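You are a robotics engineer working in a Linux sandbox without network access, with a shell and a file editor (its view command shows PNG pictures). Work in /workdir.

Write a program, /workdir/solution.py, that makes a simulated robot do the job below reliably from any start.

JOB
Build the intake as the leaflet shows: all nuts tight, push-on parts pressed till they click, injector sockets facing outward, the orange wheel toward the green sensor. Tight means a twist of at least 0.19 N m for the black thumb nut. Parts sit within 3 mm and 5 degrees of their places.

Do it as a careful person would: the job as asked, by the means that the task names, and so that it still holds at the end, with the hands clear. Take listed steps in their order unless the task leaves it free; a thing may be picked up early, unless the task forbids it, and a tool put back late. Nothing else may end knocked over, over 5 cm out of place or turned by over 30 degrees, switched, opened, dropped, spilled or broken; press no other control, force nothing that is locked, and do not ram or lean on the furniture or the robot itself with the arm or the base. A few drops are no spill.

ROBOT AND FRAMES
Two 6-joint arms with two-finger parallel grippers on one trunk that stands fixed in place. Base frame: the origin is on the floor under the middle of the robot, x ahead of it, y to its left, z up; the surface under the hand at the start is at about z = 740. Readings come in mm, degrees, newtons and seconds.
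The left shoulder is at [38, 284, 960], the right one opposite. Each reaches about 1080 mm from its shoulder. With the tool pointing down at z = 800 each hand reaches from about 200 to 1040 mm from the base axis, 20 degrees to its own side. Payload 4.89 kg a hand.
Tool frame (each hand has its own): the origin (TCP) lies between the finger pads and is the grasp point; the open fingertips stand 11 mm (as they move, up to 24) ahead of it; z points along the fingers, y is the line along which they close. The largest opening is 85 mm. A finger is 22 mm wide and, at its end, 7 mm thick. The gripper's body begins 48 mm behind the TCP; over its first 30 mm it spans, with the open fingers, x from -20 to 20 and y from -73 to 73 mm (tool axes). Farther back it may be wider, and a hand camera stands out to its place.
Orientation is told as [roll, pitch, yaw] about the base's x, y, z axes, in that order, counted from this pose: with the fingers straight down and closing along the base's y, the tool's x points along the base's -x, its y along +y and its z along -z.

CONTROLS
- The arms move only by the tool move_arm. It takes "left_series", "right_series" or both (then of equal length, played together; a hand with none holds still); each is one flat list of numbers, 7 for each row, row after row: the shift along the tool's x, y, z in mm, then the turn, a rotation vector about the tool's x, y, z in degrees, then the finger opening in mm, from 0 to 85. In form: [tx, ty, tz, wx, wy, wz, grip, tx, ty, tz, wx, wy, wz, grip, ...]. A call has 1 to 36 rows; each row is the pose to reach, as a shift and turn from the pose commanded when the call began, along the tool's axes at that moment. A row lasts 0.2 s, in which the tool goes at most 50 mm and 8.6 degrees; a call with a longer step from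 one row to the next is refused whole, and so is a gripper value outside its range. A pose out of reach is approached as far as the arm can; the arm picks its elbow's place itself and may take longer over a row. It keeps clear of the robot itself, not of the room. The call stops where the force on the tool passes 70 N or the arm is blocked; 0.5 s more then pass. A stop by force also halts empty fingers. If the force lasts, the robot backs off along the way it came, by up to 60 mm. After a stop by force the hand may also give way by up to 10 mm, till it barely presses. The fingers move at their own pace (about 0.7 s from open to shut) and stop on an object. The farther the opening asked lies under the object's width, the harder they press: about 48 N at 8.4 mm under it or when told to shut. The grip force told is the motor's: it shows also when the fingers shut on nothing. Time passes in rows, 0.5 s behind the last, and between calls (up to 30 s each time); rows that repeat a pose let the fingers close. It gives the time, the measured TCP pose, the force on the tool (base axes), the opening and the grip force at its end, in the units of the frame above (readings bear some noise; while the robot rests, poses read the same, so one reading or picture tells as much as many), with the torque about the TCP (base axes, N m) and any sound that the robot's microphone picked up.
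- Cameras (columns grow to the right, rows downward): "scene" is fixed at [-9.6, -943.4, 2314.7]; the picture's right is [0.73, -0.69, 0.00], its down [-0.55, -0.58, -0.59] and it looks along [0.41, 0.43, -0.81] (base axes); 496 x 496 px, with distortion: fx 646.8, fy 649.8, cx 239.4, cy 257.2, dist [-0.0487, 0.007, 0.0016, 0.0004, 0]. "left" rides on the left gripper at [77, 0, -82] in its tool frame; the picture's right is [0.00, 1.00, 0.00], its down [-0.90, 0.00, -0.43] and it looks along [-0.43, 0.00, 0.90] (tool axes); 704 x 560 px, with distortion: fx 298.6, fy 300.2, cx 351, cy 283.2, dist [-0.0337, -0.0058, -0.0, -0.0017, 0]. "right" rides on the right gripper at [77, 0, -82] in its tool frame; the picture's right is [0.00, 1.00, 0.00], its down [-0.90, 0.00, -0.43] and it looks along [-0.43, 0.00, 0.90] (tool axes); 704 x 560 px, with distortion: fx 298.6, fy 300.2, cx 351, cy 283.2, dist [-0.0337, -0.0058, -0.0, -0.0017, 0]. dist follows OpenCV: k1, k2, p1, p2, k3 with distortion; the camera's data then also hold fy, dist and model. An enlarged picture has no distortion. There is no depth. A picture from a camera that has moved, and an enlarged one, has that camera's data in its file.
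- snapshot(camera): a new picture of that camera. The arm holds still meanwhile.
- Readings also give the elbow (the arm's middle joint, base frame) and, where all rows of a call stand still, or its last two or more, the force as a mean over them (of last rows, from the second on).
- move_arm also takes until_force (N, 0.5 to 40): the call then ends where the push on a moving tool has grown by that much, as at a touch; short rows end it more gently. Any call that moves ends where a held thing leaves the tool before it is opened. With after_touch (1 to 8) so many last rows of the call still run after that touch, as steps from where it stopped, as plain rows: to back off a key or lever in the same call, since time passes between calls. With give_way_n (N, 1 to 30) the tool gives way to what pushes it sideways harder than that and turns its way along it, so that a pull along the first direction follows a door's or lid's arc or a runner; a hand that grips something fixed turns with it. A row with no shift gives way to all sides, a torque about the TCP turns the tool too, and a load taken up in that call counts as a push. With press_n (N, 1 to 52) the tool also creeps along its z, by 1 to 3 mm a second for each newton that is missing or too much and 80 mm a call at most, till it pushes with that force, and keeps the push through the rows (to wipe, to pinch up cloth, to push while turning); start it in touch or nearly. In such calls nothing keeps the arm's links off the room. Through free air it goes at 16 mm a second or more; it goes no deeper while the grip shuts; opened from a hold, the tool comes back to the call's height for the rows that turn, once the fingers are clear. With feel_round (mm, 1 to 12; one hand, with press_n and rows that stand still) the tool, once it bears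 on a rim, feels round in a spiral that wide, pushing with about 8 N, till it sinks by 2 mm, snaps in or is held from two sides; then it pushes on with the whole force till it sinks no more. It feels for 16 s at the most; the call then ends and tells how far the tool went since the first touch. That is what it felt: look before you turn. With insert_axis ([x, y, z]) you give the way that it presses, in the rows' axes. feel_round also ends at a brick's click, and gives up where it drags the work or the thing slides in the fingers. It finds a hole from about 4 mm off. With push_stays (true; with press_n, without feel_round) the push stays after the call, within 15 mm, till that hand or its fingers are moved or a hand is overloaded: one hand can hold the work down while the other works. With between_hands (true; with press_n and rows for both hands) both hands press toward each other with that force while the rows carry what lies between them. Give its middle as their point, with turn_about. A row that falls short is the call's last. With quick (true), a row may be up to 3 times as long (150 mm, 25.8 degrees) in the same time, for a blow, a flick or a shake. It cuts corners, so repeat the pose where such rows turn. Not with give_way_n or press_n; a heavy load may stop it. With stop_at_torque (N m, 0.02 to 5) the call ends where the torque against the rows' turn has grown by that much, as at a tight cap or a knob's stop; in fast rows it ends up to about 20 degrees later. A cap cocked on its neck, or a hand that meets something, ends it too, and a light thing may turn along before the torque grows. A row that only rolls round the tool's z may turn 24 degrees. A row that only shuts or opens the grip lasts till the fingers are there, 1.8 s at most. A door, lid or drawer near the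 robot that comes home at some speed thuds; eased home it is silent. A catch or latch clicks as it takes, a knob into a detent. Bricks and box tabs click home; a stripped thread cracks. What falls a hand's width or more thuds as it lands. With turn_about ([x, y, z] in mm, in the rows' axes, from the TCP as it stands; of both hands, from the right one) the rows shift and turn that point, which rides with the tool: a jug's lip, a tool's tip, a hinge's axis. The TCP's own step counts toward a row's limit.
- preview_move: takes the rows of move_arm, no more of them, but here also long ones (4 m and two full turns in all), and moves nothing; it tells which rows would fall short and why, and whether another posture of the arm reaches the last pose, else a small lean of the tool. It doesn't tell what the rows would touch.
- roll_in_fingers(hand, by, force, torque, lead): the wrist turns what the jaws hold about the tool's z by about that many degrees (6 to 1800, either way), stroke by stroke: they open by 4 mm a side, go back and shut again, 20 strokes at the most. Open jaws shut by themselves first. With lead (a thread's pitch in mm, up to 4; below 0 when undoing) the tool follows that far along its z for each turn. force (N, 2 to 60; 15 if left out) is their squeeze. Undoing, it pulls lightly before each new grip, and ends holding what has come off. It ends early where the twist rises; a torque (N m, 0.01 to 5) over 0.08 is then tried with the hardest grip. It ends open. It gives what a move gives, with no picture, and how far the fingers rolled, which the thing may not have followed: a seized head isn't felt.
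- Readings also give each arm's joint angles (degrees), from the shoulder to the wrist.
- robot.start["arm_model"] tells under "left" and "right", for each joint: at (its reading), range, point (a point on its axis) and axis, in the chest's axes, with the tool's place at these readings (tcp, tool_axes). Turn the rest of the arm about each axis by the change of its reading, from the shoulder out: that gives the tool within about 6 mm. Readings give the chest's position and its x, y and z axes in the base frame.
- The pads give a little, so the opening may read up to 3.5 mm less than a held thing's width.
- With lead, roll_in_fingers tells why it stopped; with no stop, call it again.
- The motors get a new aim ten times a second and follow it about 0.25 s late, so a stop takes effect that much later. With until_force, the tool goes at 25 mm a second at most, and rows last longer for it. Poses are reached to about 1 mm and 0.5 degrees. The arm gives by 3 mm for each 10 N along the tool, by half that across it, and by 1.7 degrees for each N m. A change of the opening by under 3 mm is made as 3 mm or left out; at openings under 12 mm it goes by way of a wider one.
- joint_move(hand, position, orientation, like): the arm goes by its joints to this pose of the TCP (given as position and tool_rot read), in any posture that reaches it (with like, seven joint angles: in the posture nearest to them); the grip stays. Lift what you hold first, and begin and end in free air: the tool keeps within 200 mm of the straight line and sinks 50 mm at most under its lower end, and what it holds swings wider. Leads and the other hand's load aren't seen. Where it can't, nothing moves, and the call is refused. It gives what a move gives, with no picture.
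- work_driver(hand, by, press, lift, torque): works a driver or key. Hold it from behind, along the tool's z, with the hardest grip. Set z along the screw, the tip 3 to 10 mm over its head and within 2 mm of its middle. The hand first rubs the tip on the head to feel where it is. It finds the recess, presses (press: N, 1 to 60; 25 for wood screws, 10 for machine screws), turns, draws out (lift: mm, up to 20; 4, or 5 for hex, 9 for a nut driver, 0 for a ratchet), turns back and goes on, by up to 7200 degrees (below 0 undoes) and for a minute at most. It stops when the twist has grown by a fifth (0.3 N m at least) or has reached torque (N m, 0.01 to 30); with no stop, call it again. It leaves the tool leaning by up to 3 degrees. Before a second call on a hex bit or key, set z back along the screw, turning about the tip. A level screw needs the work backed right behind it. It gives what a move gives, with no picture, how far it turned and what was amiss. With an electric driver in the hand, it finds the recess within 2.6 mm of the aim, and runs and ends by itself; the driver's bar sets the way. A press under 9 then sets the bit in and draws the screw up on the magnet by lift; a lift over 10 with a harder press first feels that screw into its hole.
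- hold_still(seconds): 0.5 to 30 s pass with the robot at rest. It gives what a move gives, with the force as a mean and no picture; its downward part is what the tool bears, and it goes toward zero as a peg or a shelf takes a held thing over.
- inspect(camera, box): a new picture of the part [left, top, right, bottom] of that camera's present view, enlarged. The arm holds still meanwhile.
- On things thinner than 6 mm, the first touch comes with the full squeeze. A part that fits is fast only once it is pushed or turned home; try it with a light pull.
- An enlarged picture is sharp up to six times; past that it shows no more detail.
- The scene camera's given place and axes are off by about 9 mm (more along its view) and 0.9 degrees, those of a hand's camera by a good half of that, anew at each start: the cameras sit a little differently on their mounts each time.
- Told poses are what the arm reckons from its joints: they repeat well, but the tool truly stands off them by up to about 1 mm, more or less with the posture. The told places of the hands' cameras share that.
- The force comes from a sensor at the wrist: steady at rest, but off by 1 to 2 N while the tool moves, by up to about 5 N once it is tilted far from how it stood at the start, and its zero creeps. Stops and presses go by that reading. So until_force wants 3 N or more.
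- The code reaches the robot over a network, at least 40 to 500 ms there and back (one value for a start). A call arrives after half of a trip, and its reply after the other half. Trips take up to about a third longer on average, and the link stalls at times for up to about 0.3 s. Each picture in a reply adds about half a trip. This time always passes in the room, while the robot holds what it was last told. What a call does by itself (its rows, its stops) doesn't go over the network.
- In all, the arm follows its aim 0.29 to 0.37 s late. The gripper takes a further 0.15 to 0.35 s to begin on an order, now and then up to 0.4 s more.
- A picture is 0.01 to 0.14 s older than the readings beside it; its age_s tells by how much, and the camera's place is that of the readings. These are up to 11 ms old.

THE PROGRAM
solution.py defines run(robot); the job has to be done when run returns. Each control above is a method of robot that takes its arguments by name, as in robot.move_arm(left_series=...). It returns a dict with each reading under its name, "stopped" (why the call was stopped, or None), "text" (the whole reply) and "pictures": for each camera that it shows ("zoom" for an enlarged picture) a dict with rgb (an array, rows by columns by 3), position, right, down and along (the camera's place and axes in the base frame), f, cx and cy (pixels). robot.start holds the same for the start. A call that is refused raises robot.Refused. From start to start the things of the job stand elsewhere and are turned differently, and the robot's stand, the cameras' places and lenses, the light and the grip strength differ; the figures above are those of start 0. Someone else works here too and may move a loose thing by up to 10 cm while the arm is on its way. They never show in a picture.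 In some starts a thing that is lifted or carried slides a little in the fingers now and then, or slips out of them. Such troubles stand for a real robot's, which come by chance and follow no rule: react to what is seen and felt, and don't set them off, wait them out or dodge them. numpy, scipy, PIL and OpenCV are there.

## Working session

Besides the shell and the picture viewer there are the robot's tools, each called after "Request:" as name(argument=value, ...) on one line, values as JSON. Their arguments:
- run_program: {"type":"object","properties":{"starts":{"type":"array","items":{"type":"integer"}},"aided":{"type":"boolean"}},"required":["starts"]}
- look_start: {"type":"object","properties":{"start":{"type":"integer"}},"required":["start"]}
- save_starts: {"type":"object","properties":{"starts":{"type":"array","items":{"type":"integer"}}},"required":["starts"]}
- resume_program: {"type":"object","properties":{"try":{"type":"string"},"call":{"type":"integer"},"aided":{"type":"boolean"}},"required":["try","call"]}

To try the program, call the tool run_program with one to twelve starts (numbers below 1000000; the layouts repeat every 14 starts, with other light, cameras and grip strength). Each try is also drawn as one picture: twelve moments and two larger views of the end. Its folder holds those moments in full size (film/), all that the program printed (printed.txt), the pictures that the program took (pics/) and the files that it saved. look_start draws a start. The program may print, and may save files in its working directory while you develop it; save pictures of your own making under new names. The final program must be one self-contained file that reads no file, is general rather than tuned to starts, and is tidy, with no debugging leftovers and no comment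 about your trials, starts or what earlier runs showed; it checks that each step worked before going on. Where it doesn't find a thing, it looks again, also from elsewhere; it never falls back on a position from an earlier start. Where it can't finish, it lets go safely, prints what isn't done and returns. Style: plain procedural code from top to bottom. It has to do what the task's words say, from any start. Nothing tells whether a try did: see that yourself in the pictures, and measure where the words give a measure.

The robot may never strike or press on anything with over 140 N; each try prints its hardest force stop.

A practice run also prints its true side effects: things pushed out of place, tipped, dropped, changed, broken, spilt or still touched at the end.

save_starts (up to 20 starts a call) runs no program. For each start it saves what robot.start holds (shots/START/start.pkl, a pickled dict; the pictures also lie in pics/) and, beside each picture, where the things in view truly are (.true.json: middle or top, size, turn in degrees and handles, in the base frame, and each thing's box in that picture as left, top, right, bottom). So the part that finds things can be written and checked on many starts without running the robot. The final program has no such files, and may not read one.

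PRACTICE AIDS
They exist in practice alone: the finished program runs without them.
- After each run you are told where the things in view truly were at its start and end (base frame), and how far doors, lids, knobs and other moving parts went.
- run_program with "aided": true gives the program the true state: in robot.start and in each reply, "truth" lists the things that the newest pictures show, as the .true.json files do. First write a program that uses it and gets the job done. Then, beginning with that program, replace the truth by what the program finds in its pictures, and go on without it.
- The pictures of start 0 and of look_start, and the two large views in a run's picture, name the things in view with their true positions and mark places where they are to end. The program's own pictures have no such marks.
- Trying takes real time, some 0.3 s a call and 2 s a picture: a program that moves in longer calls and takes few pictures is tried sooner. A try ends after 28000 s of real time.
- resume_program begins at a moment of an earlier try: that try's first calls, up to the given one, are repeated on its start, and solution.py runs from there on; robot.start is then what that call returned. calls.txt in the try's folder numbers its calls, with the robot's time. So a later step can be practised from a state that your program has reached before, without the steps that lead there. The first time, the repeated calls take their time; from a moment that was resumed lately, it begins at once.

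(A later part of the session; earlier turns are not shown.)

```bash
cd /workdir; cat src/00_header.py src/10_geometry.py src/20_shapes.py
```

```text
"""Build the intake as its leaflet shows.

The hand cameras find each part by its colours and measure it by its edges. A planner chooses the
hand and the hold, if need be by way of the other hand or the table. Each part is lined up with its
seat by sight, pressed or screwed home by force, and looked at again once it is let go.
Lengths are in mm and angles in degrees; a pose is a 4 x 4 matrix.
"""
import functools
import itertools

import cv2
import numpy as np
from scipy.spatial.transform import Rotation

TABLE = 740.0

# ---------------------------------------------------------------- geometry

X, Y, Z = np.eye(3)
inv = np.linalg.inv
norm = np.linalg.norm


def unit(v):
    v = np.asarray(v, float)
    return v / np.maximum(norm(v, axis=-1, keepdims=True), 1e-9)


def rot(degrees):
    """The rotation matrices of one or more rotation vectors."""
    return Rotation.from_rotvec(np.radians(degrees)).as_matrix()


def rotvec(R):
    return np.degrees(Rotation.from_matrix(R[..., :3, :3]).as_rotvec())


def pose(p=(0, 0, 0), R=np.eye(3)):
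    T = np.zeros(np.broadcast_shapes(np.shape(p)[:-1], np.shape(R)[:-2]) + (4, 4))
    T[..., :3, :3], T[..., :3, 3], T[..., 3, 3] = R, p, 1
    return T


def turn(degrees):
    return pose(R=rot(degrees))


def spins(step):
    return turn(np.arange(0, 360, step)[:, None] * Z)


def shifted(T, by):
    return pose(T[..., :3, 3] + by, T[..., :3, :3])


def pairs(A, B):
    """The product of each pose of A with each pose of B."""
    return (A.reshape(-1, 1, 4, 4) @ B.reshape(1, -1, 4, 4)).reshape(-1, 4, 4)


def apply(T, points):
    if T.ndim == 2:
        return np.asarray(points, float) @ T[:3, :3].T + T[:3, 3]
    return points @ T[:, :3, :3].swapaxes(1, 2) + T[:, None, :3, 3]


def angle(a, b):
    return np.degrees(np.arccos(np.clip((unit(a) * unit(b)).sum(-1), -1, 1)))


def heading(v):
    return np.degrees(np.arctan2(v[1], v[0]))


def aligning(a, b):
    """The smallest rotation that takes direction a to direction b."""
    return rot(unit(np.cross(a, b)) * angle(a, b))


def outline(half_x, half_y, corner=0):
    """Corners of a rounded rectangle, a circle if all three measures are equal."""
    if corner == 0:
        return np.array([[1, 1], [-1, 1], [-1, -1], [1, -1]]) * [half_x, half_y]
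    if half_x == half_y == corner:
        a = np.radians(np.arange(0, 360, 10))
        return corner * np.c_[np.cos(a), np.sin(a)]
    a = np.radians(np.arange(4)[:, None] * 90 + np.linspace(0, 90, 7)).ravel()
    centres = np.repeat(outline(half_x - corner, half_y - corner), 7, axis=0)
    return centres + corner * np.c_[np.cos(a), np.sin(a)]


def solid(colour, low, high, z0, z1, at=np.eye(4)):
    """A convex piece between two outlines at the heights z0 and z1 of the frame `at`."""
    a, b = apply(at, np.c_[low, np.full(len(low), z0)]), apply(at, np.c_[high, np.full(len(high), z1)])
    normals = np.vstack([unit(np.cross(np.roll(a, -1, 0) - a, b - a)), -at[:3, 2], at[:3, 2]])
    offsets = (normals * np.vstack([a, a[0], b[0]])).sum(1)
    centre = (a + b).mean(0) / 2
    return dict(colour=colour, rings=(a, b), normals=normals, offsets=offsets, centre=centre,
                radius=norm(np.vstack([a, b]) - centre, axis=1).max())


def block(colour, xs, ys, zs, corner=0, taper=0):
    half = np.array([xs[1] - xs[0], ys[1] - ys[0]]) / 2
    at = pose([np.mean(xs), np.mean(ys), 0])
    return [solid(colour, outline(*half, corner), outline(*(half - taper), corner), *zs, at)]


def bar(colour, start, end, half_x, half_y):
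    section, way = outline(half_x, half_y), np.subtract(end, start)
    return [solid(colour, section, section, -half_y, norm(way) + half_y, pose(start, aligning(Z, way)))]


def lathe(colour, profile, at=(0, 0, 0), axis=Z):
    """The pieces of a turned shape, from its (height, radius) profile."""
    frame = pose(at, aligning(Z, axis))
    return [solid(colour, outline(r0, r0, r0), outline(r1, r1, r1), z0, z1, frame)
            for (z0, r0), (z1, r1) in zip(profile, profile[1:]) if z1 > z0]


def ring(colour, radius, at, facing=1):
    """A hole or a painted disc on a face that looks up (1) or down (-1)."""
    return [dict(colour=colour, hole=np.c_[outline(radius, radius, radius), np.zeros(36)] + at,
                 at=np.array(at, float), size=radius, normal=Z * facing)]


def edge_samples(pieces, step):
    """Points on all edges: place, direction and the normals of the two faces that meet there."""
    rows = []
    for piece in pieces:
        if 'hole' in piece:
            a = piece['hole'][::1 if piece['size'] > 3 * step else 2]
            n = np.tile(piece['normal'], (len(a), 1))
            rows.append(np.stack([a, unit(np.roll(a, -1, 0) - np.roll(a, 1, 0)), n, n], 1))
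            continue
        (a, b), n = piece['rings'], piece['normals']
        sides = n[:-2]
        for start, end, n1, n2 in ((a, np.roll(a, -1, 0), sides, sides * 0 + n[-2]),
                                   (b, np.roll(b, -1, 0), sides, sides * 0 + n[-1]),
                                   (a, b, sides, np.roll(sides, 1, 0))):
            steps = norm(end - start, axis=1) / step
            marks = np.cumsum(steps) if end is not b else np.cumsum(np.ceil(steps))
            s = np.arange(0.5, marks[-1])
            i = np.searchsorted(marks, s)
            t = (marks[i] - s) / np.diff(marks, prepend=0)[i]
            rows.append(np.stack([end[i] + (start - end)[i] * t[:, None], unit(end - start)[i], n1[i], n2[i]], 1))
    return np.concatenate(rows)


def depth_in(pieces, points):
    """How far each point lies inside the pieces; below zero outside."""
    return np.max([(p['offsets'] - points @ p['normals'].T).min(1) for p in pieces], axis=0)


def surface_samples(pieces, step):
    """Points spread over the outer surface, with their normals and colours."""
    solids = [p for p in pieces if 'rings' in p]
    random = np.random.default_rng(0)
    points, normals, colours = [], [], []
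    for piece in solids:
        a, b = piece['rings']
        a2, b2, count = np.roll(a, -1, 0), np.roll(b, -1, 0), len(a)
        triangles = np.concatenate([np.stack(t, 1) for t in (
            (a, a2, b), (a2, b2, b), (a, a2, a * 0 + a.mean(0)), (b, b2, b * 0 + b.mean(0)))])
        faces = np.r_[np.arange(count), np.arange(count), [count] * count, [count + 1] * count]
        area = np.cumsum(norm(np.cross(*(triangles[:, 1:] - triangles[:, :1]).swapaxes(0, 1)), axis=1)) / 2
        i = np.searchsorted(area, np.arange(0.5 * step ** 2, area[-1], step ** 2))
        points.append((random.dirichlet([1, 1, 1], len(i))[:, :, None] * triangles[i]).sum(1))
        normals.append(piece['normals'][faces[i]])
        colours += [piece['colour']] * len(i)
    points, normals, colours = np.vstack(points), np.vstack(normals), np.array(colours, dtype=object)
    for piece in pieces:
        if 'hole' in piece:
            offset = points - piece['at']
            colours[(abs(offset[:, 2]) < 0.1) & (norm(offset, axis=1) < piece['size'])] = piece['colour']
    outer = depth_in(solids, points + 0.2 * normals) < 0
    return points[outer], normals[outer], colours[outer]


def hidden(solids, points, eye):
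    """Which of the points the solids hide from the eye."""
    result = np.zeros(len(points), bool)
    rays = eye - points
    directions = unit(rays)
    for piece in solids:
        offset = piece['centre'] - points
        along = np.maximum((offset * directions).sum(1), 0)
        i = np.flatnonzero(~result & ((offset ** 2).sum(1) - along ** 2 < piece['radius'] ** 2))
        if len(i):
            room = piece['offsets'] - 0.15 - points[i] @ piece['normals'].T
            rate = rays[i] @ piece['normals'].T + 1e-9
            t = room / rate
            result[i] = np.where(rate < 0, t, 0).max(1).clip(0) < np.where(rate > 0, t, 1).min(1).clip(None, 1)
    return result
# ---------------------------------------------------------------- the kit
# Each part's frame lies in the middle of its underside, turned as it is when fitted.
# The base's x points from the injector bosses to the tray, its y to the left.

ROW = (96, 32, -32, -96)
BOSS_X = -78
RAIL_STUDS = [(-106, 64), (-106, -64)]
COVER_STUDS = [(-16, 168), (-16, -168)]


def base_pieces():
    pieces = block('steel', (-121, 51.5), (-185, 185), (0, 10))
    pieces += block('slate', (-44, 44), (-138, 138), (42.5, 46.5), 17)
    for y in ROW:
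        pieces += lathe('slate', [(10, 13), (26, 13)], (BOSS_X, y, 0)) + ring('dark', 6.2, (BOSS_X, y, 26))
        pieces += lathe('dark', [(10, 23.7), (16, 23.7), (16, 21.5), (42.5, 21.5)], (0, y, 0))
        pieces += ring('dark', 18.2, (0, y, 46.5))
    for s in (1, -1):
        pieces += block('slate', sorted((s * 40, s * 44)), (-121, 121), (46.5, 62))
        pieces += block('slate', (-27, 27), sorted((s * 134, s * 138)), (46.5, 62))
    for studs, top in ((RAIL_STUDS, 80.4), (COVER_STUDS, 62.2)):
        tip = top + (12.2 if studs is RAIL_STUDS else 10.3)
        for x, y in studs:
            pieces += lathe('steel', [(10, 7), (top, 7), (top, 3), (tip - 2, 3), (tip, 1.8)], (x, y, 0))
    return pieces


def cover_pieces():
    pieces = block('dark', (-44, 44), (-134.5, 134.5), (0, 42), 19, 11)
    pieces += lathe('steel', [(42, 24), (48, 24), (48, 20), (56.5, 20), (58, 18.6)]) + ring('dark', 14.8, (0, 0, 58))
    pieces += block('steel', (-11, 11), (68, 96), (42, 45)) + lathe('steel', [(45, 3.4), (51, 3.4), (52, 2.4)], (0, 82, 0))
    pieces += lathe('brass', [(42, 10), (45, 10), (45, 4.9), (52, 4.9), (53, 3.9)], (0, -82, 0))
    for x, y in COVER_STUDS:
        pieces += block('steel', (x - 11, x + 11), sorted((y * 0.77, y * 178 / 168)), (0, 4)) + ring('dark', 3.4, (x, y, 4))
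    return pieces


def rail_pieces():
    pieces = block('red', (-9.5, 9.5), (-110, 110), (9.7, 27))
    pieces += lathe('blue', [(-133, 4), (-129.5, 5.8), (-118, 5.8), (-118, 7.6), (116, 7.6)], (0, 0, 18), Y)
    for y in ROW:
        pieces += lathe('red', [(0, 9), (9.7, 9)], (0, y, 0))
    for _, y in RAIL_STUDS:
        pieces += block('red', (-38, -9), (y - 10, y + 10), (20.5, 27), 2) + ring('dark', 3.5, (-28, y, 27))
    return pieces


def trumpet_pieces(colour, top):
    return (lathe(colour, [(0, 17.7), (8, 17.7), (8, 21), (11, 21), (11, 18), (top - 12, 18), (top - 4, 20.3),
                           (top - 2, 25), (top, 25)]) + ring(colour, 22, (0, 0, top)))


PIECES = {
    'base': base_pieces(),
    'cover': cover_pieces(),
    'rail': rail_pieces(),
    'leaflet': [solid('white', outline(94, 213) + (94, 0), outline(2, 213) + (154, 0), 0, 263)],
    'holder': block('white', (-92, 92), (-20, 20), (0, 14))
    + [ring('slate', 6.8, (x, 0, 14))[0] for x in (-69, -23, 23, 69)],
    'injector': lathe('steel', [(0, 4.7), (1.3, 6), (10, 6)]) + lathe('slate', [(10, 8.5), (21, 8.5)])
    + lathe('yellow', [(21, 8.5), (38, 8.5), (40, 7)]) + lathe('slate', [(40, 5), (50.6, 5), (52, 3.7)])
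    + block('dark', (-18.8, -6), (-6.3, 6.3), (26, 37)),
    'nut': lathe('dark', [(0, 7.2), (4.2, 7.2), (4.2, 11.6), (14.3, 11.6), (15, 11)]) + ring('dark', 4.1, (0, 0, 15))
    + ring('dark', 4.1, (0, 0, 0), -1),
    'blue trumpet': trumpet_pieces('blue', 54),
    'silver trumpet': trumpet_pieces('steel', 36),
    'green sensor': lathe('brass', [(0, 9.5), (9, 9.5)]) + lathe('green', [(9, 8.5), (24, 8.5), (26, 7)])
    + ring('dark', 4.5, (0, 0, 26)) + ring('dark', 5.2, (0, 0, 0), -1),
    'grey sensor': block('slate', (-10, 10), (-14, 14), (0, 17.3), 2) + block('dark', (-4.6, 4.6), (-5.6, 5.6), (17.3, 25))
    + ring('dark', 3.8, (0, 0, 0), -1),
    'restrictor': lathe('white', [(0, 24.5), (13, 24.5), (17, 19.1), (39.4, 13.7), (44.2, 14.6), (49.1, 23.5), (53, 23.5),
                                  (53, 19.2), (61.4, 19.2), (62, 17.5)]) + ring('steel', 21.5, (0, 0, 0), -1)
    + ring('steel', 15.5, (0, 0, 62)),
    'throttle': lathe('steel', [(0, 24.3), (27, 24.3), (27, 19.8), (35, 19.8), (37, 18.5)]) + ring('brass', 15.3, (0, 0, 37))
    + lathe('orange', [(-33.8, 12.7), (-28.8, 12.7)], (0, 0, 19), Y),
    'filter': lathe('dark', [(0, 24.9), (11, 24.9), (11, 28.6), (15, 28.6)]) + lathe('maroon', [(15, 27.6), (51, 22.6)])
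    + lathe('steel', [(51, 23.2), (54, 23.2)]),
}

# How a thing can rest on the table, as (tilt of its axis, spin about it); the likeliest come first.
UPRIGHT, UPSIDE_DOWN = (0, 0), (180, 0)
RESTS = {
    'injector': [(90, 97), (90, -97)],
    'nut': [UPRIGHT, UPSIDE_DOWN, (90, 0)],
    'rail': [UPRIGHT, UPSIDE_DOWN, (90, 0)],
    'blue trumpet': [UPRIGHT, UPSIDE_DOWN, (85, 0)],
    'silver trumpet': [UPRIGHT, UPSIDE_DOWN, (81, 0)],
    'green sensor': [(93, 0), UPRIGHT, UPSIDE_DOWN],
    'grey sensor': [(90, 0), (90, 90), UPRIGHT],
    'restrictor': [(91, 0), UPRIGHT, UPSIDE_DOWN],
    'throttle': [UPRIGHT, UPSIDE_DOWN, (90, 25), (90, 155), (90, -45), (90, -135)],
    'filter': [UPRIGHT, UPSIDE_DOWN, (98, 0)],
}
ROUND = ('nut', 'blue trumpet', 'silver trumpet', 'green sensor', 'restrictor', 'filter')


def fingertip(opening):
    """How far the fingertips stand ahead of the TCP."""
    return np.sqrt(57.15 ** 2 - (opening / 2 - 6.4) ** 2) - 33.3


def pad_pieces(opening):
    pieces, h, tip = [], opening / 2, fingertip(opening)
    for s in (1, -1):
        for inner, outer in ((0, 1.4), (1.4, 6.6)):
            pieces += block('steel', (-11, 11), sorted((s * (h + inner), s * (h + outer))), (tip - 37.5, tip - 3.7))
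        pieces += [solid('steel', outline(11, 3.3), outline(7, 3.3), tip - 3.7, tip, pose(s * (h + 3.3) * Y))]
    return pieces


@functools.lru_cache(None)
def gripper_pieces(opening):
    pieces, h, tip = pad_pieces(opening), opening / 2, fingertip(opening)
    for s in (1, -1):
        knuckle, heel = (0, s * (h + 7.5), tip - 42.5), (0, s * (h + 25), tip - 48.5)
        pieces += block('dark', (-8, 8), sorted((s * (h + 6.6), s * (h + 13.2))), (tip - 42, tip - 10))
        pieces += bar('dark', knuckle, heel, 14, 6.5) + bar('dark', (0, s * 13, -77), knuckle, 17.5, 6.3)
        pieces += bar('dark', (0, s * 58, -75), heel, 14, 8)
    pieces += block('dark', (-20, 20), (-38, 38), (-80, -48)) + lathe('dark', [(-190, 41), (-80, 38), (-70, 30)])
    pieces += block('dark', (-57, -35), (-20, 20), (-125, -83)) + block('dark', (35, 75), (-7, 7), (-124, -93))
    return pieces + block('dark', (64, 102), (-15, 15), (-113, -75))


@functools.lru_cache(None)
def model(kind):
    """What the cameras and the planner need to know about one kind of thing."""
    pieces = PIECES[kind]
    solids = [p for p in pieces if 'rings' in p]
    corners = np.vstack([r for p in solids for r in p['rings']])
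    centre = (corners.min(0) + corners.max(0)) / 2
    radius = norm(corners - centre, axis=1).max()
    points, normals, colours = surface_samples(pieces, radius / 30)
    random = np.random.default_rng(0)
    shares = {c: np.mean(colours == c) for c in sorted(set(colours))}
    chance = np.array([shares[c] for c in colours]) ** -0.5
    spots = random.choice(len(points), 120, replace=False, p=chance / chance.sum())
    outward = unit(random.normal(size=(70, 3)))
    rests = np.array([turn(tilt * Y) @ turn(spin * Z) for tilt, spin in RESTS.get(kind, [UPRIGHT])])
    rests = rests @ pose(-centre)
    return dict(solids=solids, corners=corners, centre=centre, radius=radius, skin=points,
                edges=edge_samples(pieces, min(3.01, 0.5 + radius / 50)),
                spots=points[spots], normals=normals[spots], colours=[list(SHADES).index(c) for c in colours[spots]],
                halo=corners[(corners @ outward.T).argmax(0)] + (3 + radius / 25) * outward, outward=outward,
                rests=shifted(rests, -apply(rests, corners)[..., 2].min(1)[:, None] * Z))
```

```bash
cd /workdir; cat src/40_vision.py; cat dev/lib.py dev/t_cal.py dev/data.py
```

```text
# ---------------------------------------------------------------- vision

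CAMERA = pose([76.7, 0, -82], rot(-25.55 * Y) @ rot(90 * Z))

# Each shade as log(red / green), log(blue / green) and log(brightness), all against the table's wood.
SHADES = {
    'wood': (0, 0, 0), 'shadow': (0.02, -0.03, -0.45), 'dark': (-0.07, 0.19, -1.15), 'slate': (-0.1, 0.22, -0.5),
    'steel': (-0.09, 0.19, -0.1), 'white': (-0.07, 0.16, 0.3), 'red': (0.95, 0.1, -0.3), 'maroon': (0.9, 0.2, -1),
    'blue': (-0.45, 0.72, -0.3), 'green': (-0.65, -0.3, -0.45), 'yellow': (0.13, -0.8, 0), 'orange': (0.5, -0.7, -0.25),
    'brass': (0.02, -0.36, -0.4),
}
SHADE_POINTS = np.array(list(SHADES.values()), np.float32) * np.float32([1, 1, 0.3])
UNSEEN = len(SHADES)
AGREEMENT = 2 * np.exp(-((SHADE_POINTS[:, None] - SHADE_POINTS) ** 2).sum(2) / 0.1) - 1
AGREEMENT[:, :2] = -1, -0.7
AGREEMENT = np.c_[AGREEMENT, np.zeros(UNSEEN)]
BARE = np.r_[1, 1, np.full(UNSEEN - 2, -1), 0]


def make_view(picture, hand):
    """A picture without distortion, with the poses of its camera and of the tool."""
    rgb, f, centre = picture['rgb'], picture['f'], np.array([picture['cx'], picture['cy']])
    if picture.get('dist') is not None:
        given, wanted = (np.array([[f, 0, centre[0]], [0, fy, centre[1]], [0, 0, 1]]) for fy in (picture['fy'], f))
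        rgb = cv2.undistort(rgb, given, np.array(picture['dist'], float), None, wanted)
    axes = Rotation.from_matrix(np.column_stack([picture[k] for k in ('right', 'down', 'along')])).as_matrix()
    tool = pose(picture['position'], axes) @ inv(CAMERA)
    return dict(rgb=rgb, f=f, centre=centre, camera=tool @ hand['mount'], tool=tool, grippers=[])


def project(view, points):
    local = (points - view['camera'][:3, 3]) @ view['camera'][:3, :3]
    return local[..., :2] * (view['f'] / np.maximum(local[..., 2:], 1)) + view['centre']


def inside(view, pixels, margin=0):
    return ((pixels >= margin) & (pixels < np.subtract(view['rgb'].shape[1::-1], margin))).all(-1)


def lookup(view, image, points):
    """The values of an image with an UNSEEN border at the pixels of the points."""
    pixels = project(view, points) + 0.5
    rows, columns = (np.clip(pixels[..., 1 - k], 0, image.shape[k] - 1).astype(int) for k in (0, 1))
    return image[rows, columns]


def blot_out(view, image, solids, T, margin):
    """Mark as UNSEEN what the solids cover."""
    for piece in solids:
        points = apply(T, np.vstack(piece['rings']))
        if ((points - view['camera'][:3, 3]) @ view['camera'][:3, 2]).min() > 10:
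            hull = cv2.convexHull(project(view, points).round().astype(np.int32))
            cv2.fillConvexPoly(image, hull, UNSEEN)
            cv2.polylines(image, [hull], True, UNSEEN, 2 * margin + 1)


def shades(view):
    """The shade of each pixel; UNSEEN at the border and on the grippers."""
    if 'shades' not in view:
        logs = np.log(cv2.blur(view['rgb'], (3, 3)).astype(np.float32) + 2)
        r, g, b = logs[::4, ::4].reshape(-1, 3).T
        wooden = (abs(r - g - 0.19) < 0.15) & (abs(g - b - 0.38) < 0.17) & (g > 4.2)
        if wooden.mean() > 0.03:
            world['wood'] = np.median(np.c_[r, g, b][wooden], axis=0)
        r, g, b = cv2.split(logs - world['wood'])
        features = np.dstack([r - g, b - g, 0.3 * np.maximum(np.maximum(r, g), b)])
        image = (features @ SHADE_POINTS.T - (SHADE_POINTS ** 2).sum(1) / 2).argmax(2).astype(np.uint8)
        image[:2] = image[-2:] = image[:, :2] = image[:, -2:] = UNSEEN
        for solids, T in view['grippers']:
            blot_out(view, image, solids, T, 3)
        view['shades'] = image
    return view['shades']


def unexplained(view, known):
    """The shades of a view without the things that are known."""
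    image = shades(view).copy()
    for thing in known:
        blot_out(view, image, model(thing['kind'])['solids'], thing['pose'], 1)
    return image


def colour_scores(kind, poses, views, images):
    """For each pose, how well the thing's colours and the bare table around it match: -1 to 1."""
    m = model(kind)
    centres = (poses @ np.r_[m['centre'], 1])[:, :3]
    sums = np.zeros((4, len(poses)))
    for view, image in zip(views, images):
        shown = np.flatnonzero(inside(view, project(view, centres), -40))
        for i in np.array_split(shown, 1 + len(shown) // 1000):
            way = view['camera'][:3, 3] - centres[i]
            near = np.minimum(1.5, 350 / norm(way, axis=1)) ** 2
            way = np.einsum('nij,ni->nj', poses[i, :3, :3], unit(way))
            shade = lookup(view, image, apply(poses[i], m['spots']))
            facing = np.maximum(way @ m['normals'].T, 0)
            weight = facing * (shade != UNSEEN) * (near / facing.sum(1))[:, None]
            sums[:2, i] += (weight * AGREEMENT[m['colours'], shade]).sum(1), weight.sum(1)
            shade = lookup(view, image, apply(poses[i], m['halo']))
            weight = (abs(way @ m['outward'].T) < 0.3) * (shade != UNSEEN) * near[:, None] / 21
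            sums[2:, i] += (weight * BARE[shade]).sum(1), weight.sum(1)
    seen = sums[1] / (sums[1] + 0.2)
    return seen * (0.7 * sums[0] / (sums[1] + 1e-6) + 0.3 * sums[2] / (sums[3] + 0.1))


def same_pose(kind, A, B, mm, degrees):
    centre = np.r_[model(kind)['centre'], 1]
    turned = angle(A[..., :3, 2], B[..., :3, 2])
    if kind not in ROUND:
        spun = angle(A[..., :3, 0], B[..., :3, 0])
        turned = np.maximum(turned, np.minimum(spun, 180 - spun) if kind in ('grey sensor', 'holder') else spun)
    return (norm((A - B) @ centre, axis=-1) < mm) & (turned < degrees)


def colour_search(kind, views, images, allowed, rests, count):
    """The best-matching different poses of a thing at rest on the table, with their scores."""
    m = model(kind)
    step = 2.5 + m['radius'] / 20
    main = np.bincount(m['colours']).argmax() if kind != 'injector' else list(SHADES).index('yellow')
    places = [np.zeros((0, 2))]
    for view, image in zip(views, images):
        mask = cv2.morphologyEx((AGREEMENT[main][image] > 0.3).astype(np.uint8), cv2.MORPH_OPEN, np.ones((3, 3)))
        pixels = 2 * np.argwhere(cv2.dilate(mask, np.ones((7, 7)))[::2, ::2])[:, ::-1]
        rays = np.c_[(pixels - view['centre']) / view['f'], np.ones(len(pixels))] @ view['camera'][:3, :3].T
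        rays, eye = rays[unit(rays)[:, 2] < -0.45], view['camera'][:3, 3]
        height = TABLE + (0 if kind == 'leaflet' else apply(rests[0], m['centre'])[2])
        places.append((eye + rays * (height - eye[2]) / rays[:, 2:])[:, :2])
    places = np.unique(np.round(np.vstack(places) / step) @ [1, 1j]) * step
    places = np.c_[places.real, places.imag, np.full(len(places), TABLE)]
    symmetric = [kind in ROUND and abs(rest[2, 2]) > 0.99 for rest in rests]
    turned = np.concatenate([pairs(spins(360 if s else 12 if step > 5 else 20), r) for r, s in zip(rests, symmetric)])
    poses = pairs(pose(places[allowed(places)]), turned)
    scores = colour_scores(kind, poses, views, images)
    found, random = [], np.random.default_rng(0)
    while len(poses) and len(found) < count:
        T = poses[scores.argmax()]
        other = ~same_pose(kind, poses, T, 2.5 * step, 45)
        poses, scores = poses[other], scores[other]
        for scale in (1, 0.6, 0.3):
            jitter = np.r_[[[0, 0, 0]], random.uniform(-scale, scale, (60, 3))]
            centre = apply(T, m['centre'])
            tried = pose(centre + jitter * [step, step, 0], rot(12 * jitter[:, 2:] * Z)) @ pose(-centre) @ T
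            tried_scores = colour_scores(kind, tried, views, images)
            T = tried[tried_scores.argmax()]
        found.append((tried_scores.max(), T))
    return sorted(found, key=lambda item: -item[0])


def visible_edges(m, T, view, known):
    """The edge samples of a model that a view shows."""
    eye, edges = view['camera'][:3, 3], m['edges']
    way = apply(inv(T), eye) - edges[:, 0]
    a, b, bend = ((u * v).sum(1) for u, v in ((way, edges[:, 2]), (way, edges[:, 3]), (edges[:, 2], edges[:, 3])))
    edges = edges[(a * b < 0) | ((a > 0) & (b > 0) & ((bend < 0.8) | (bend > 0.99999)))]
    edges = edges[inside(view, project(view, apply(T, edges[:, 0])), 8)]
    edges = edges[::1 + len(edges) // 900]
    for solids, at in [(m['solids'], T)] + view['grippers'] + [(model(t['kind'])['solids'], t['pose']) for t in known]:
        edges = edges[~hidden(solids, apply(inv(at) @ T, edges[:, 0]), apply(inv(at), eye))]
    return edges


def edge_offsets(view, points, directions, reach):
    """The direction across each edge, how far along it the picture has an edge, and how clearly."""
    if 'tone' not in view:
        view['tone'] = cv2.GaussianBlur(np.sqrt(view['rgb'].astype(np.float32)), (0, 0), 0.8)
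    rays = points - view['camera'][:3, 3]
    across = unit(np.cross(directions, rays))
    pixels = project(view, points)
    normal = (project(view, points + 0.1 * across) - pixels) * 10
    scale = norm(normal, axis=1)
    normal /= scale[:, None]
    half = max(3.0, reach * np.median(scale))
    stride = max(0.5, half / 20)
    s = np.arange(-half - 2 * stride, half + 2.1 * stride, stride)
    line = pixels[:, None] + s[:, None] * normal[:, None]
    profile = sum(cv2.remap(view['tone'], (line + k * normal[:, None, ::-1] * [1, -1]).astype(np.float32), None,
                            cv2.INTER_LINEAR, borderMode=cv2.BORDER_REPLICATE) for k in (-2, 0, 2)) / 3
    slope = norm(profile[:, 2:] - profile[:, :-2], axis=2) / max(1, stride)
    before, middle, after, s = slope[:, :-2], slope[:, 1:-1], slope[:, 2:], s[2:-2]
    merit = (middle > before) * (middle >= after) * np.minimum(middle, 0.5) * np.exp(-1.5 * (s / half) ** 2)
    best = np.arange(len(points)), merit.argmax(1)
    peak = (before - after)[best] / np.minimum((before - 2 * middle + after)[best], -1e-6) / 2
    offset = s[best[1]] + stride * np.clip(peak, -1, 1)
    return across, offset / scale, np.clip(middle[best] / 0.4, 0, 1) * (merit[best] > 0.08), scale


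def descend(m, T, expected, give, axes, views, edges, reaches):
    """Move a pose onto the edges in the views, held near the expected one; gives it and its quality."""
    frame = np.kron(np.eye(2), axes)
    stiffness = frame @ np.diag(np.asarray(give, float) ** -2) @ frame.T
    count = max(40, sum(len(e) for e in edges))
    for reach in reaches:
        centre = apply(T, m['centre'])
        drift = np.r_[centre - apply(expected, m['centre']), rotvec(T[:3, :3] @ expected[:3, :3].T)]
        normal, right, quality = stiffness.copy(), -stiffness @ drift, 0
        for view, samples in zip(views, edges):
            if len(samples):
                points = apply(T, samples[:, 0])
                across, offset, strength, scale = edge_offsets(view, points, samples[:, 1] @ T[:3, :3].T, reach)
                rows = np.c_[across, np.radians(np.cross(points - centre, across))]
                weight = 700 / count * strength / (1 + (offset / np.maximum(0.4 * reach, 0.6 / scale)) ** 2)
                normal += rows.T @ (rows * weight[:, None])
                right += rows.T @ (offset * weight)
                quality += (strength * np.exp(-(offset / np.maximum(0.35, 0.9 / scale)) ** 2)).sum() / count
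        step = np.linalg.solve(normal, right)
        T = pose(centre + step[:3], rot(step[3:])) @ pose(-centre) @ T
    return T, quality


def fit_edges(m, expected, views, give, known=(), axes=np.eye(3), starts=None, reach=3.0):
    """The pose that fits the edges best, and the share of edges that it matches.

    `give` tells how far the thing may have shifted and turned, along and about `axes`.
    """
    edges = [visible_edges(m, expected, view, known) for view in views]
    rough = [descend(m, T, expected, give, axes, views, [e[::1 + len(e) // 250] for e in edges],
                     reach * np.array([1, 0.7, 0.5, 0.35, 0.25])) for T in ([expected] if starts is None else starts)]
    T = max(rough, key=lambda fit: fit[1])[0]
    edges = [visible_edges(m, T, view, known) for view in views]
    return descend(m, T, expected, give, axes, views, edges, (1, 0.7, 0.6, 0.5))


def camera_mount(view, opening):
    """Where the camera truly sits on its hand, from a picture of the finger pads."""
    pads, eye = pad_pieces(opening), view['camera']
    m = dict(solids=gripper_pieces(opening), edges=edge_samples([p for p in pads if p['radius'] > 15], 0.5),
             centre=CAMERA[:3, 3])
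    starts = [shifted(view['tool'], eye[:3, :3] @ offset)
              for offset in itertools.product((-4, 0, 4), (-4, 0, 4), (-9, 0, 9))]
    T, quality = fit_edges(m, view['tool'], [dict(view, grippers=[])], (8, 8, 8, 0.25, 0.25, 0.25), starts=starts)
    return inv(T) @ eye, quality
import glob,pickle,time,sys
for f in sorted(glob.glob('/workdir/src/*.py')): exec(compile(open(f).read(),f,'exec'))
np.set_printoptions(precision=2,suppress=True,linewidth=170)
REF={**pickle.load(open('/workdir/data/ref_a.pkl','rb')),**pickle.load(open('/workdir/data/ref_b.pkl','rb'))}
def load(f): return [dict(p,rgb=cv2.imdecode(p['rgb'],1)) for p in pickle.load(open(f,'rb'))]
def sheet(ims,n,f='/workdir/v/a.png'):
    h=max(i.shape[0] for i in ims); w=max(i.shape[1] for i in ims)
    ims=[np.pad(i,((0,h-i.shape[0]),(0,w-i.shape[1]),(0,0))) for i in ims]; ims+=[ims[0]*0]*(-len(ims)%n)
    cv2.imwrite(f,np.vstack([np.hstack(ims[k:k+n]) for k in range(0,len(ims),n)]))
def bright(rgb,g=.7): return np.ascontiguousarray((255*(rgb[...,::-1]/255.)**g).astype('u1'))
def draw(im,view,m,T,col=(0,255,0),known=(),r=12):
    e=visible_edges(m,T,view,known)
    for u,v in project(view,apply(T,e[:,0])): cv2.circle(im,(int(u*16),int(v*16)),r,col,-1,cv2.LINE_AA,4)
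exec(open('/workdir/dev/lib.py').read())
F=pickle.load(open('data/fing.pkl','rb')); E=[]
for p in F[1::2]:
    h=p['hand']; t=time.time(); v=make_view(p,dict(mount=CAMERA)); M,q=camera_mount(v,p['width'][h]); x=REF[p['n'],h]; Mr=CAMERA@pose(x[:3],rot(x[3:]))
    D=M@inv(Mr); e=np.r_[apply(D,[0,0,20])-[0,0,20],rotvec(D)]; E.append(e); print(p['n'],h,e,rotvec(CAMERA@inv(Mr)),'%.2f %.1fs'%(q,time.time()-t))
print(np.mean(E,0),np.std(E,0))
exec(open('/workdir/dev/meas.py').read().replace("A=load(","A=[] and load(").split("exec(open('/workdir/dev/e2")[0])
REF={**pickle.load(open('/workdir/data/ref_a.pkl','rb')),**pickle.load(open('/workdir/data/ref_b.pkl','rb'))}
def survey_set(n):
    A=load(f'/workdir/data/s{n}.pkl')
    for p in A: x=REF[n,p['hand']]; p['T']=camT(p)@pose(x[:3],rot(x[3:]))
    return A
```

```bash
cd /workdir; cat dev/base0.py dev/p0.py dev/p3.py dev/mosaic.py dev/showp.py; cat dev/meas.py; cat dev/e3.py
```

```text
import numpy as np, cv2, pickle, time
from scipy.spatial.transform import Rotation
R0=np.diag([-1.,1,-1])
def rot(v): return Rotation.from_rotvec(np.radians(np.asarray(v,float))).as_matrix()
def rotvec(R): return np.degrees(Rotation.from_matrix(R).as_rotvec())
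def pose(p=(0,0,0),R=None):
    T=np.eye(4); T[:3,3]=p
    if R is not None: T[:3,:3]=R
    return T
inv=np.linalg.inv
def unit(v): v=np.asarray(v,float); return v/np.linalg.norm(v)
def rpy(a): return Rotation.from_euler('xyz',a,degrees=True).as_matrix()@R0
def told(r,h): return pose(r[h+'_position'],rpy(r[h+'_tool_rot']))
SIDE={'left':1,'right':-1}
def fk(h,q):
    s=SIDE[h]; a=np.radians(q); A=np.array([60,420*s,960.])
    u=np.array([np.cos(a[0]),-s*np.sin(a[0]),0]); Z=np.array([0,0,1.]); v=np.cross(Z,u)
    D=lambda t:u*np.sin(t)+Z*np.cos(t)
    d=D(a[1]+a[2]-a[3]+np.pi/2)
    W=A+425*D(a[1])+392*D(a[1]+a[2])-s*134*v+100*d
    z=np.cross(v,d)*np.sin(a[4])-s*v*np.cos(a[4])
    x=-d*np.cos(a[5])+s*np.cross(z,d)*np.sin(a[5])
    return pose(W+242*z,np.column_stack([x,np.cross(z,x),z]))
def ik(h,T):
    s=SIDE[h]; z=T[:3,2]; W=T[:3,3]-242*z-np.array([60,420*s,960.])
    az=np.arctan2(W[1],W[0])+s*np.arcsin(134/np.hypot(W[0],W[1]))
    u=np.array([np.cos(az),np.sin(az),0]); v=np.array([-u[1],u[0],0])
    d=unit(np.cross(z,v)); P=W-100*d; a,b=P@u,P[2]
    c=(a*a+b*b-425**2-392**2)/(2*425*392)
    if abs(c)>1: return None
    q2=np.arccos(c); q1=np.arctan2(a,b)-np.arctan2(392*np.sin(q2),425+392*c)
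    q3=q1+q2+np.arctan2(d[2],d@u)
    return np.degrees([-s*az,q1,q2,q3,np.arccos(-s*z@v),np.arctan2(s*T[:3,0]@np.cross(z,d),-T[:3,0]@d)])
S={}
def init(robot):
    S['robot']=robot; S['r']=robot.start
    S['cmd']={h:told(robot.start,h) for h in SIDE}; S['grip']={h:85 if robot.start[h+'_grip_force']<5 else 0 for h in SIDE}; S['pics']=[]
def send(h,Ts,grip=None,**kw):
    if grip is not None: S['grip'][h]=grip
    for i in range(0,len(Ts),36):
        C=inv(S['cmd'][h]); rows=[]
        for T in Ts[i:i+36]:
            D=C@T; rows+=[*D[:3,3],*rotvec(D[:3,:3]),S['grip'][h]]
        r=S['robot'].move_arm(**{h+'_series':[float(x) for x in rows]},**kw); S['r']=r
        S['cmd'][h]=told(r,h) if (r['stopped'] or kw) else T
        if r['stopped']: print('STOP',r['stopped']); break
    return r
def line(A,B,mm=45,deg=8):
    w=rotvec(A[:3,:3].T@B[:3,:3]); n=int(max(1,np.ceil(np.linalg.norm(B[:3,3]-A[:3,3])/mm),np.ceil(np.linalg.norm(w)/deg)))
    return [pose(A[:3,3]+(B[:3,3]-A[:3,3])*k/n,A[:3,:3]@rot(w*k/n)) for k in range(1,n+1)]
def go(h,T,grip=None,mm=40,hold=1,**kw): return send(h,line(S['cmd'][h],T,mm)+[T]*hold,grip,**kw)
def goj(h,T,grip=None):
    a,b=ik(h,S['cmd'][h]),ik(h,T)
    if b is None or abs(b[5])>174: print('no ik',b); return None
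    for n in range(1,200):
        Ts=[fk(h,a+(b-a)*k/n) for k in range(n+1)]
        if all(len(line(x,y,40,8))==1 for x,y in zip(Ts,Ts[1:])): break
    return send(h,Ts[1:]+[T]*2,grip)
MOUNT=pose([76.6,0,-82],np.column_stack([[0,1,0],[-np.cos(np.radians(25.55)),0,-np.sin(np.radians(25.55))],[-np.sin(np.radians(25.55)),0,np.cos(np.radians(25.55))]]))
def snap(h,tag=''):
    r=S['robot'].snapshot(camera=h); p=dict(r['pictures'][h]); keep(p,h,tag,r); return p
def keep(p,h,tag,r):
    p.update(hand=h,tag=tag,tool={k:told(S['r'],k) for k in SIDE},cmd=dict(S['cmd']),width={k:S['r'][k+'_gripper_width'] for k in SIDE},q=S['r'][h+'_joint angles'],truth=r.get('truth')); S['pics'].append(p)
def zoom(h,P,rad,tag=''):
    c=inv(told(S['r'],h)@MOUNT)@[*P,1]; x,y=c[:2]/c[2]; k=1-0.0337*(x*x+y*y)
    u,v=351+298.6*x*k,283.2+300.2*y*k; b=max(47,300*rad/c[2]+10); a=b*704/560
    u=np.clip(u,a,704-a); v=np.clip(v,b,560-b)
    r=S['robot'].inspect(camera=h,box=[int(u-a),int(v-b),int(u+a),int(v+b)]); p=dict(r['pictures']['zoom']); keep(p,h,tag,r); return p
def view(P,dist,yaw,pitch):
    R=rpy([0,pitch,yaw]); d=R@MOUNT[:3,:3]@unit([0,-0.15,1])
    return pose(np.array(P)-dist*d-R@MOUNT[:3,3],R)
def save(): pickle.dump([dict(p,rgb=cv2.imencode('.jpg',p['rgb'],[cv2.IMWRITE_JPEG_QUALITY,95,cv2.IMWRITE_JPEG_SAMPLING_FACTOR,cv2.IMWRITE_JPEG_SAMPLING_FACTOR_444])[1]) for p in S['pics']],open('pics.pkl','wb'))
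def load(f): return [dict(p,rgb=cv2.imdecode(p['rgb'],1)) for p in pickle.load(open(f,'rb'))]
def brief(r,h):
    print(r['clock'],np.round(r[h+'_position'],1),r[h+'_tool_rot'],'F',r[h+'_contact_force'],'M',r[h+'_moment'],'w',r[h+'_gripper_width'],r[h+'_grip_force'],{k:v for k,v in r.items() if not k.startswith(('left_','right_','chest','left j','right j')) and k not in('text','clock','truth','pictures') and v is not None})
X,Y,Z=np.eye(3)
BASE=pose([808.6,-169.5,740])
LOG=open('log.txt','w')
def say(tag,r,h):
    extra={k:(v[:60] if isinstance(v,str) else v) for k,v in r.items() if not k.startswith(('left_','right_','chest','left j','right j','stopped in')) and k not in('text','clock','truth','pictures') and v is not None}
    print(tag,r['clock'],r[h+'_position'],r[h+'_tool_rot'],'F',r[h+'_contact_force'],'M',r[h+'_moment'],'w',r[h+'_gripper_width'],r[h+'_grip_force'],extra or '',file=LOG,flush=True)
def note(*a): print(*a,file=LOG,flush=True)
def sh(T,v): return pose(T[:3,3]+v,T[:3,:3])
def down(p,yaw=0): return pose(p,rpy([0,0,yaw]))
def sync(h): S['cmd'][h]=told(S['r'],h)
def send(h,Ts,grip=None,**kw):
    if grip is not None: S['grip'][h]=grip
    for i in range(0,len(Ts),36):
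        C=inv(S['cmd'][h]); rows=[]
        for T in Ts[i:i+36]:
            D=C@T; rows+=[*D[:3,3],*rotvec(D[:3,:3]),S['grip'][h]]
        r=S['robot'].move_arm(**{h+'_series':[float(x) for x in rows]},**kw); S['r']=r
        S['cmd'][h]=told(r,h) if r['stopped'] else T
        if r['stopped']: break
    return r
def exact(h,T,n=2):
    e=[]
    for k in range(n+1):
        D=inv(told(S['r'],h))@T; e.append(np.round([*D[:3,3],*rotvec(D[:3,:3])],1).tolist())
        if k<n: sync(h); go(h,T)
    note('exact',e); S['cmd'][h]=T
def grip(h,w,n=6): return send(h,[S['cmd'][h]]*n,w)
def pick(h,T,w,shut=0,up=120):
    A=T@pose([0,0,-70]); goj(h,sh(A,60*Z),w); go(h,A); go(h,T@pose([0,0,-20])); go(h,T,mm=10,hold=2); exact(h,T,1); r=grip(h,shut); say('grip',r,h); r=go(h,sh(T,up*Z),mm=25); say('lift',r,h)
def hover(h,T,up=100,gap=15): note('target',T[:3,3].round(1)); goj(h,sh(T,up*Z)); r=go(h,sh(T,gap*Z),mm=25,hold=2); exact(h,sh(T,gap*Z))
def push(h,mm,f,step=2,**kw):
    T=S['cmd'][h]; r=send(h,line(T,sh(T,-mm*Z),step),until_force=f,**kw); say('push%d'%f,r,h); return r
def steps(h,n,mm=2,lim=50):
    T=S['cmd'][h]
    for k in range(n):
        r=go(h,sh(S['cmd'][h],-mm*Z),hold=1); say('step',r,h)
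        if r[h+'_contact_force'][2]>lim or r['stopped']: break
    r=go(h,sh(S['cmd'][h],(S['r'][h+'_contact_force'][2]*.42)*Z),mm=5); say('ease',r,h)
def leave(h,w,up=100): grip(h,w); T=S['cmd'][h]; go(h,T@pose([0,0,-50]),mm=20); sync(h); go(h,sh(S['cmd'][h],up*Z))
def orth(T): u,_,v=np.linalg.svd(T[:3,:3]); return pose(T[:3,3],u@v)
def lyingpick(P,zp,tilt,ahead=16):
    a=unit(P[:3,2]*[1,1,0]); z=-Z*np.cos(np.radians(tilt))-a*np.sin(np.radians(tilt)); c=P[:3,3]+P[:3,2]*zp; y=np.cross(Z,a)
    return [pose(c-ahead*z,np.column_stack([np.cross(s*y,z),s*y,z])) for s in (1,-1)]
def okk(h,T):
    q=ik(h,T); return q is not None and abs(q[5])<165 and -60<q[3]<265 and 15<q[4]<165 and q[2]>12
_say=say
def say(tag,r,h):
    _say(tag,r,h)
    for l in r['text'].split('\n'):
        if any(w in l.lower() for w in ('click','sound','hear','thud','microph')): note('   TEXT',l[:200],[k for k in r if k.startswith(h)==False and not k.startswith(('left','right','chest'))])
GREEN=orth(np.array([[0.082, -0.289, -0.954, 748.477], [0.036, -0.956, 0.292, -661.085], [-0.996, -0.058, -0.068, 750],[0,0,0,1]]))
GREY=orth(np.array([[0.019, 0.872, -0.49, 594.344], [0.012, -0.49, -0.872, -393.014], [-1.0, 0.011, -0.02, 750.2],[0,0,0,1]]))
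RESTR=orth(np.array([[-0.027, 0.41, 0.912, 802.24], [0.001, 0.912, -0.41, -460.39], [-1.0, -0.01, -0.025, 764.5],[0,0,0,1]]))
def choose(h,P,Ts,goal,spins):
    best=None
    for T in Ts:
        for s in spins:
            G=inv(P)@T; D=goal@pose(R=rot(Z*s))@G
            if okk(h,T) and okk(h,D) and okk(h,sh(D,100*Z)):
                c=abs(ik(h,D)[5])+abs(ik(h,T)[5])+200*max(0,-D[0,2])+500*max(0,-D[2,0])+500*max(0,-T[2,0])
                if best is None or c<best[0]: best=c,T,D
    note('chose',best[1][:3,2].round(2),best[1][:3,0].round(2),best[2][:3,2].round(2),best[2][:3,0].round(2)); return best[1:]
def run(robot):
    robot.start.update(robot.hold_still(seconds=.5)); init(robot); L,R='left','right'; S['grip']={L:40,R:34}
    go(L,sh(S['cmd'][L],-150*X)); goj(L,down([500,400,1050]))
    P=pose([572.6,-168.3,740],rot(Z*3.6)); G=pose([0,0,70],R0)
    pick(R,P@G,66,up=180); snap(R,'cover'); T=BASE@pose([0,0,62])@G; hover(R,T,gap=20); snap(R,'hover'); push(R,30,5); steps(R,4); leave(R,60); snap(R,'left')
    C=BASE@pose([0,0,62])
    T,D=choose(R,GREEN,lyingpick(GREEN,15,45,14),C@pose([0,-82,45]),range(0,360,30))
    pick(R,T,36); zoom(R,(S['cmd'][R]@[0,0,16,1])[:3],45,'held'); hover(R,D,gap=14); zoom(R,(S['cmd'][R]@[0,0,16,1])[:3],45,'hover'); push(R,25,5); steps(R,9); zoom(R,(S['cmd'][R]@[0,0,16,1])[:3],45,'in'); leave(R,34); snap(R,'left')
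    T,D=choose(R,GREY,lyingpick(GREY,11,45,14),pose([600,-400,740]),range(0,360,30))
    pick(R,T,46); zoom(R,(S['cmd'][R]@[0,0,16,1])[:3],45,'held'); hover(R,D,gap=8); push(R,15,4); leave(R,46); 
    Q=D@inv(T)@GREY; G=min((pose([0,0,25],R0@rot(Z*s)) for s in (0,180)),key=lambda G:abs(ik(R,Q@G)[5])); pick(R,Q@G,46); zoom(R,(S['cmd'][R]@[0,0,16,1])[:3],45,'held')
    hover(R,C@pose([0,82,45])@pose([0,0,25],R0),gap=14); push(R,25,5); steps(R,9); leave(R,44); snap(R,'left')
    T=min(lyingpick(RESTR,31,0,8),key=lambda T:abs(ik(R,T)[5])); RE=pose([720,-500,764.5],rot(Z*150)@RESTR[:3,:3]); pick(R,T,66); hover(R,RE@inv(RESTR)@T,gap=8); push(R,15,4); leave(R,66)
    T,D=choose(R,RE,lyingpick(RE,50,45,8),pose([600,-450,740]),range(0,360,15))
    pick(R,T,66); zoom(R,(S['cmd'][R]@[0,0,16,1])[:3],70,'held'); hover(R,D,gap=8); push(R,15,4); leave(R,70); snap(R,'stood')
    G=pose([0,0,62],R0); pick(R,pose([600,-450,740])@G,66,up=200); zoom(R,(S['cmd'][R]@[0,0,16,1])[:3],70,'held'); hover(R,C@pose([0,0,48])@G,up=60,gap=16); push(R,25,5); steps(R,11); leave(R,64,60); snap(R,'left')
    go(R,sh(S['cmd'][R],-200*Y)); G=pose([0,0,30],R0@rot(Z*90)); P=pose([838.8,-380.9,740],rot(Z*50.6)); G=min((pose([0,0,30],R0@rot(Z*s)) for s in (90,-90)),key=lambda G:abs(ik(R,P@G)[5]))
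    pick(R,P@G,66,up=220); zoom(R,(S['cmd'][R]@[0,0,16,1])[:3],70,'held'); hover(R,C@pose([0,0,101])@G,up=40,gap=16); push(R,25,5); steps(R,11); leave(R,64,30); snap(R,'left')
    go(R,sh(S['cmd'][R],-250*Y)); G=pose([0,0,60],R0); pick(R,pose([879.2,-568.2,740])@G,72,up=230); zoom(R,(S['cmd'][R]@[0,0,16,1])[:3],70,'held'); hover(R,C@pose([0,0,128])@G,up=40,gap=16); push(R,25,5); steps(R,11); leave(R,72,10); snap(R,'left')
exec(open('/workdir/dev/cal3.py').read())
import sys
ims=[]
for n in map(int,sys.argv[1:]):
    A=load(f'data/s{n}.pkl'); best=None
    for p in A:
        if p['tag']!='survey' or p['position'][2]<1050: continue
        T=camT(p); im,m,G=ortho(p,T,330,1230,-760,700,2.); d=np.linalg.norm(G[...,:2]-T[:2,3],axis=2)+1e4*(m==0)
        if best is None: best,out=d,im.copy()
        k=d<best; out[k]=im[k]; best=np.minimum(best,d)
    out=np.ascontiguousarray(out[::-1,::-1,::-1]); cv2.putText(out,str(n),(5,30),0,1,(0,0,255),2); ims.append(out)
ims+=[ims[0]*0]*(len(ims)%2)
cv2.imwrite('v/a.png',np.vstack([np.hstack(ims[k:k+2]) for k in range(0,len(ims),2)]))
import sys,glob,cv2,numpy as np
F=sorted(f for f in glob.glob(sys.argv[1]+'/pics/*.png')+glob.glob(sys.argv[1]+'/pics/*.jpg')); idx=[int(a) for a in sys.argv[2:]] or range(len(F)); ims=[]
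for i in idx:
    im=cv2.resize((255*(cv2.imread(F[i])/255.)**.7).astype('u1'),(400,320),interpolation=cv2.INTER_AREA); cv2.putText(im,'%d %s'%(i,F[i].split('/')[-1]),(5,20),0,.6,(0,0,255),2); ims.append(im)
n=min(4,len(ims)); ims+=[ims[0]*0]*(-len(ims)%n); cv2.imwrite('/workdir/v/a.png',np.vstack([np.hstack(ims[k:k+n]) for k in range(0,len(ims),n)]))
exec(open('/workdir/dev/cal3.py').read())
A=load('/workdir/runs/007_start0/pics.pkl')
CAL={'right':np.array([-.2,-3.78,-6.7,.15,-.3,.045]),'left':np.array([.17,-1.15,9.5,-.11,-.31,-.37])}
for p in A: x=CAL[p['hand']]; p['T']=camT(p)@pose(x[:3],rot(x[3:]))
def plane_view(p,O,ex,ey,xr,yr,s,grid=10,gam=.65):
    X,Y=np.meshgrid(np.arange(xr[0],xr[1],1/s),np.arange(yr[1],yr[0],-1/s)); G=np.array(O)+X[...,None]*np.array(ex)+Y[...,None]*np.array(ey)
    im=cv2.remap(p['rgb'],proj(p,p['T'],G).astype('f4'),None,cv2.INTER_CUBIC)[...,::-1]
    im=np.ascontiguousarray((255*(im/255.)**gam).astype('u1'))
    if grid:
        ov=im.copy()
        for x in range(int(np.ceil(xr[0]/grid))*grid,int(xr[1]),grid): u=int(round((x-xr[0])*s)); cv2.line(ov,(u,0),(u,len(im)),(255,80,0),1); cv2.putText(im,str(x),(u+1,12),0,.4,(0,0,255))
        for y in range(int(np.ceil(yr[0]/grid))*grid,int(yr[1]),grid): v=int(round((yr[1]-y)*s)); cv2.line(ov,(0,v),(im.shape[1],v),(255,80,0),1); cv2.putText(im,str(y),(0,v-1),0,.4,(0,0,255))
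        im=cv2.addWeighted(im,.7,ov,.3,0)
    return im
def face_view(p,P,rad,px=380,grid=0):
    d=unit(np.array(P)-p['T'][:3,3]); ex=unit(np.cross(d,[0,0,1])); ey=np.cross(ex,d)
    im=plane_view(p,P,ex,ey,(-rad,rad),(-rad,rad),px/2/rad,grid)[:px,:px].copy()
    cv2.putText(im,'%s el%d'%(p.get('i',''),np.degrees(np.arcsin(-d[2]))),(5,px-6),0,.5,(0,0,255)); return im
for i,p in enumerate(A): p['i']=i
def sheet(ims,n,f='/workdir/v/a.png'):
    h=max(i.shape[0] for i in ims); w=max(i.shape[1] for i in ims)
    ims=[np.pad(i,((0,h-i.shape[0]),(0,w-i.shape[1]),(0,0))) for i in ims]; ims+=[ims[0]*0]*(-len(ims)%n)
    cv2.imwrite(f,np.vstack([np.hstack(ims[k:k+n]) for k in range(0,len(ims),n)]))
exec(open('/workdir/dev/e2.py').read().split('def at')[0])
def run(robot):
    init(robot)
    for h in SIDE: keep(dict(robot.start['pictures'][h]),h,'start',robot.start)
    for h,o in (('left','right'),('right','left')):
        s=SIDE[h]
        goj(o,pose([450,560*SIDE[o],1080],R0))
        for x,y,z,yaw in [(520,130,1020,0),(780,130,1050,0),(800,480,1050,0),(520,480,1020,0),(620,400,900,100),(640,400,900,0),(620,400,900,-100)]:
            T=pose([x,y*s,z],rpy([0,0,yaw*s])); goj(h,T); send(h,[T]*2); snap(h,'survey')
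            if z<1000: zoom(h,[x,y*s,740],130,'spinz')
        for g in (85,20):
            T=pose([620,400*s,900],rpy([0,0,-100*s])); r=send(h,[T]*8,g)
            r=robot.inspect(camera=h,box=[194,260,508,510]); keep(dict(r['pictures']['zoom']),h,'fing',r)
        S['grip'][h]=85
    save()
```

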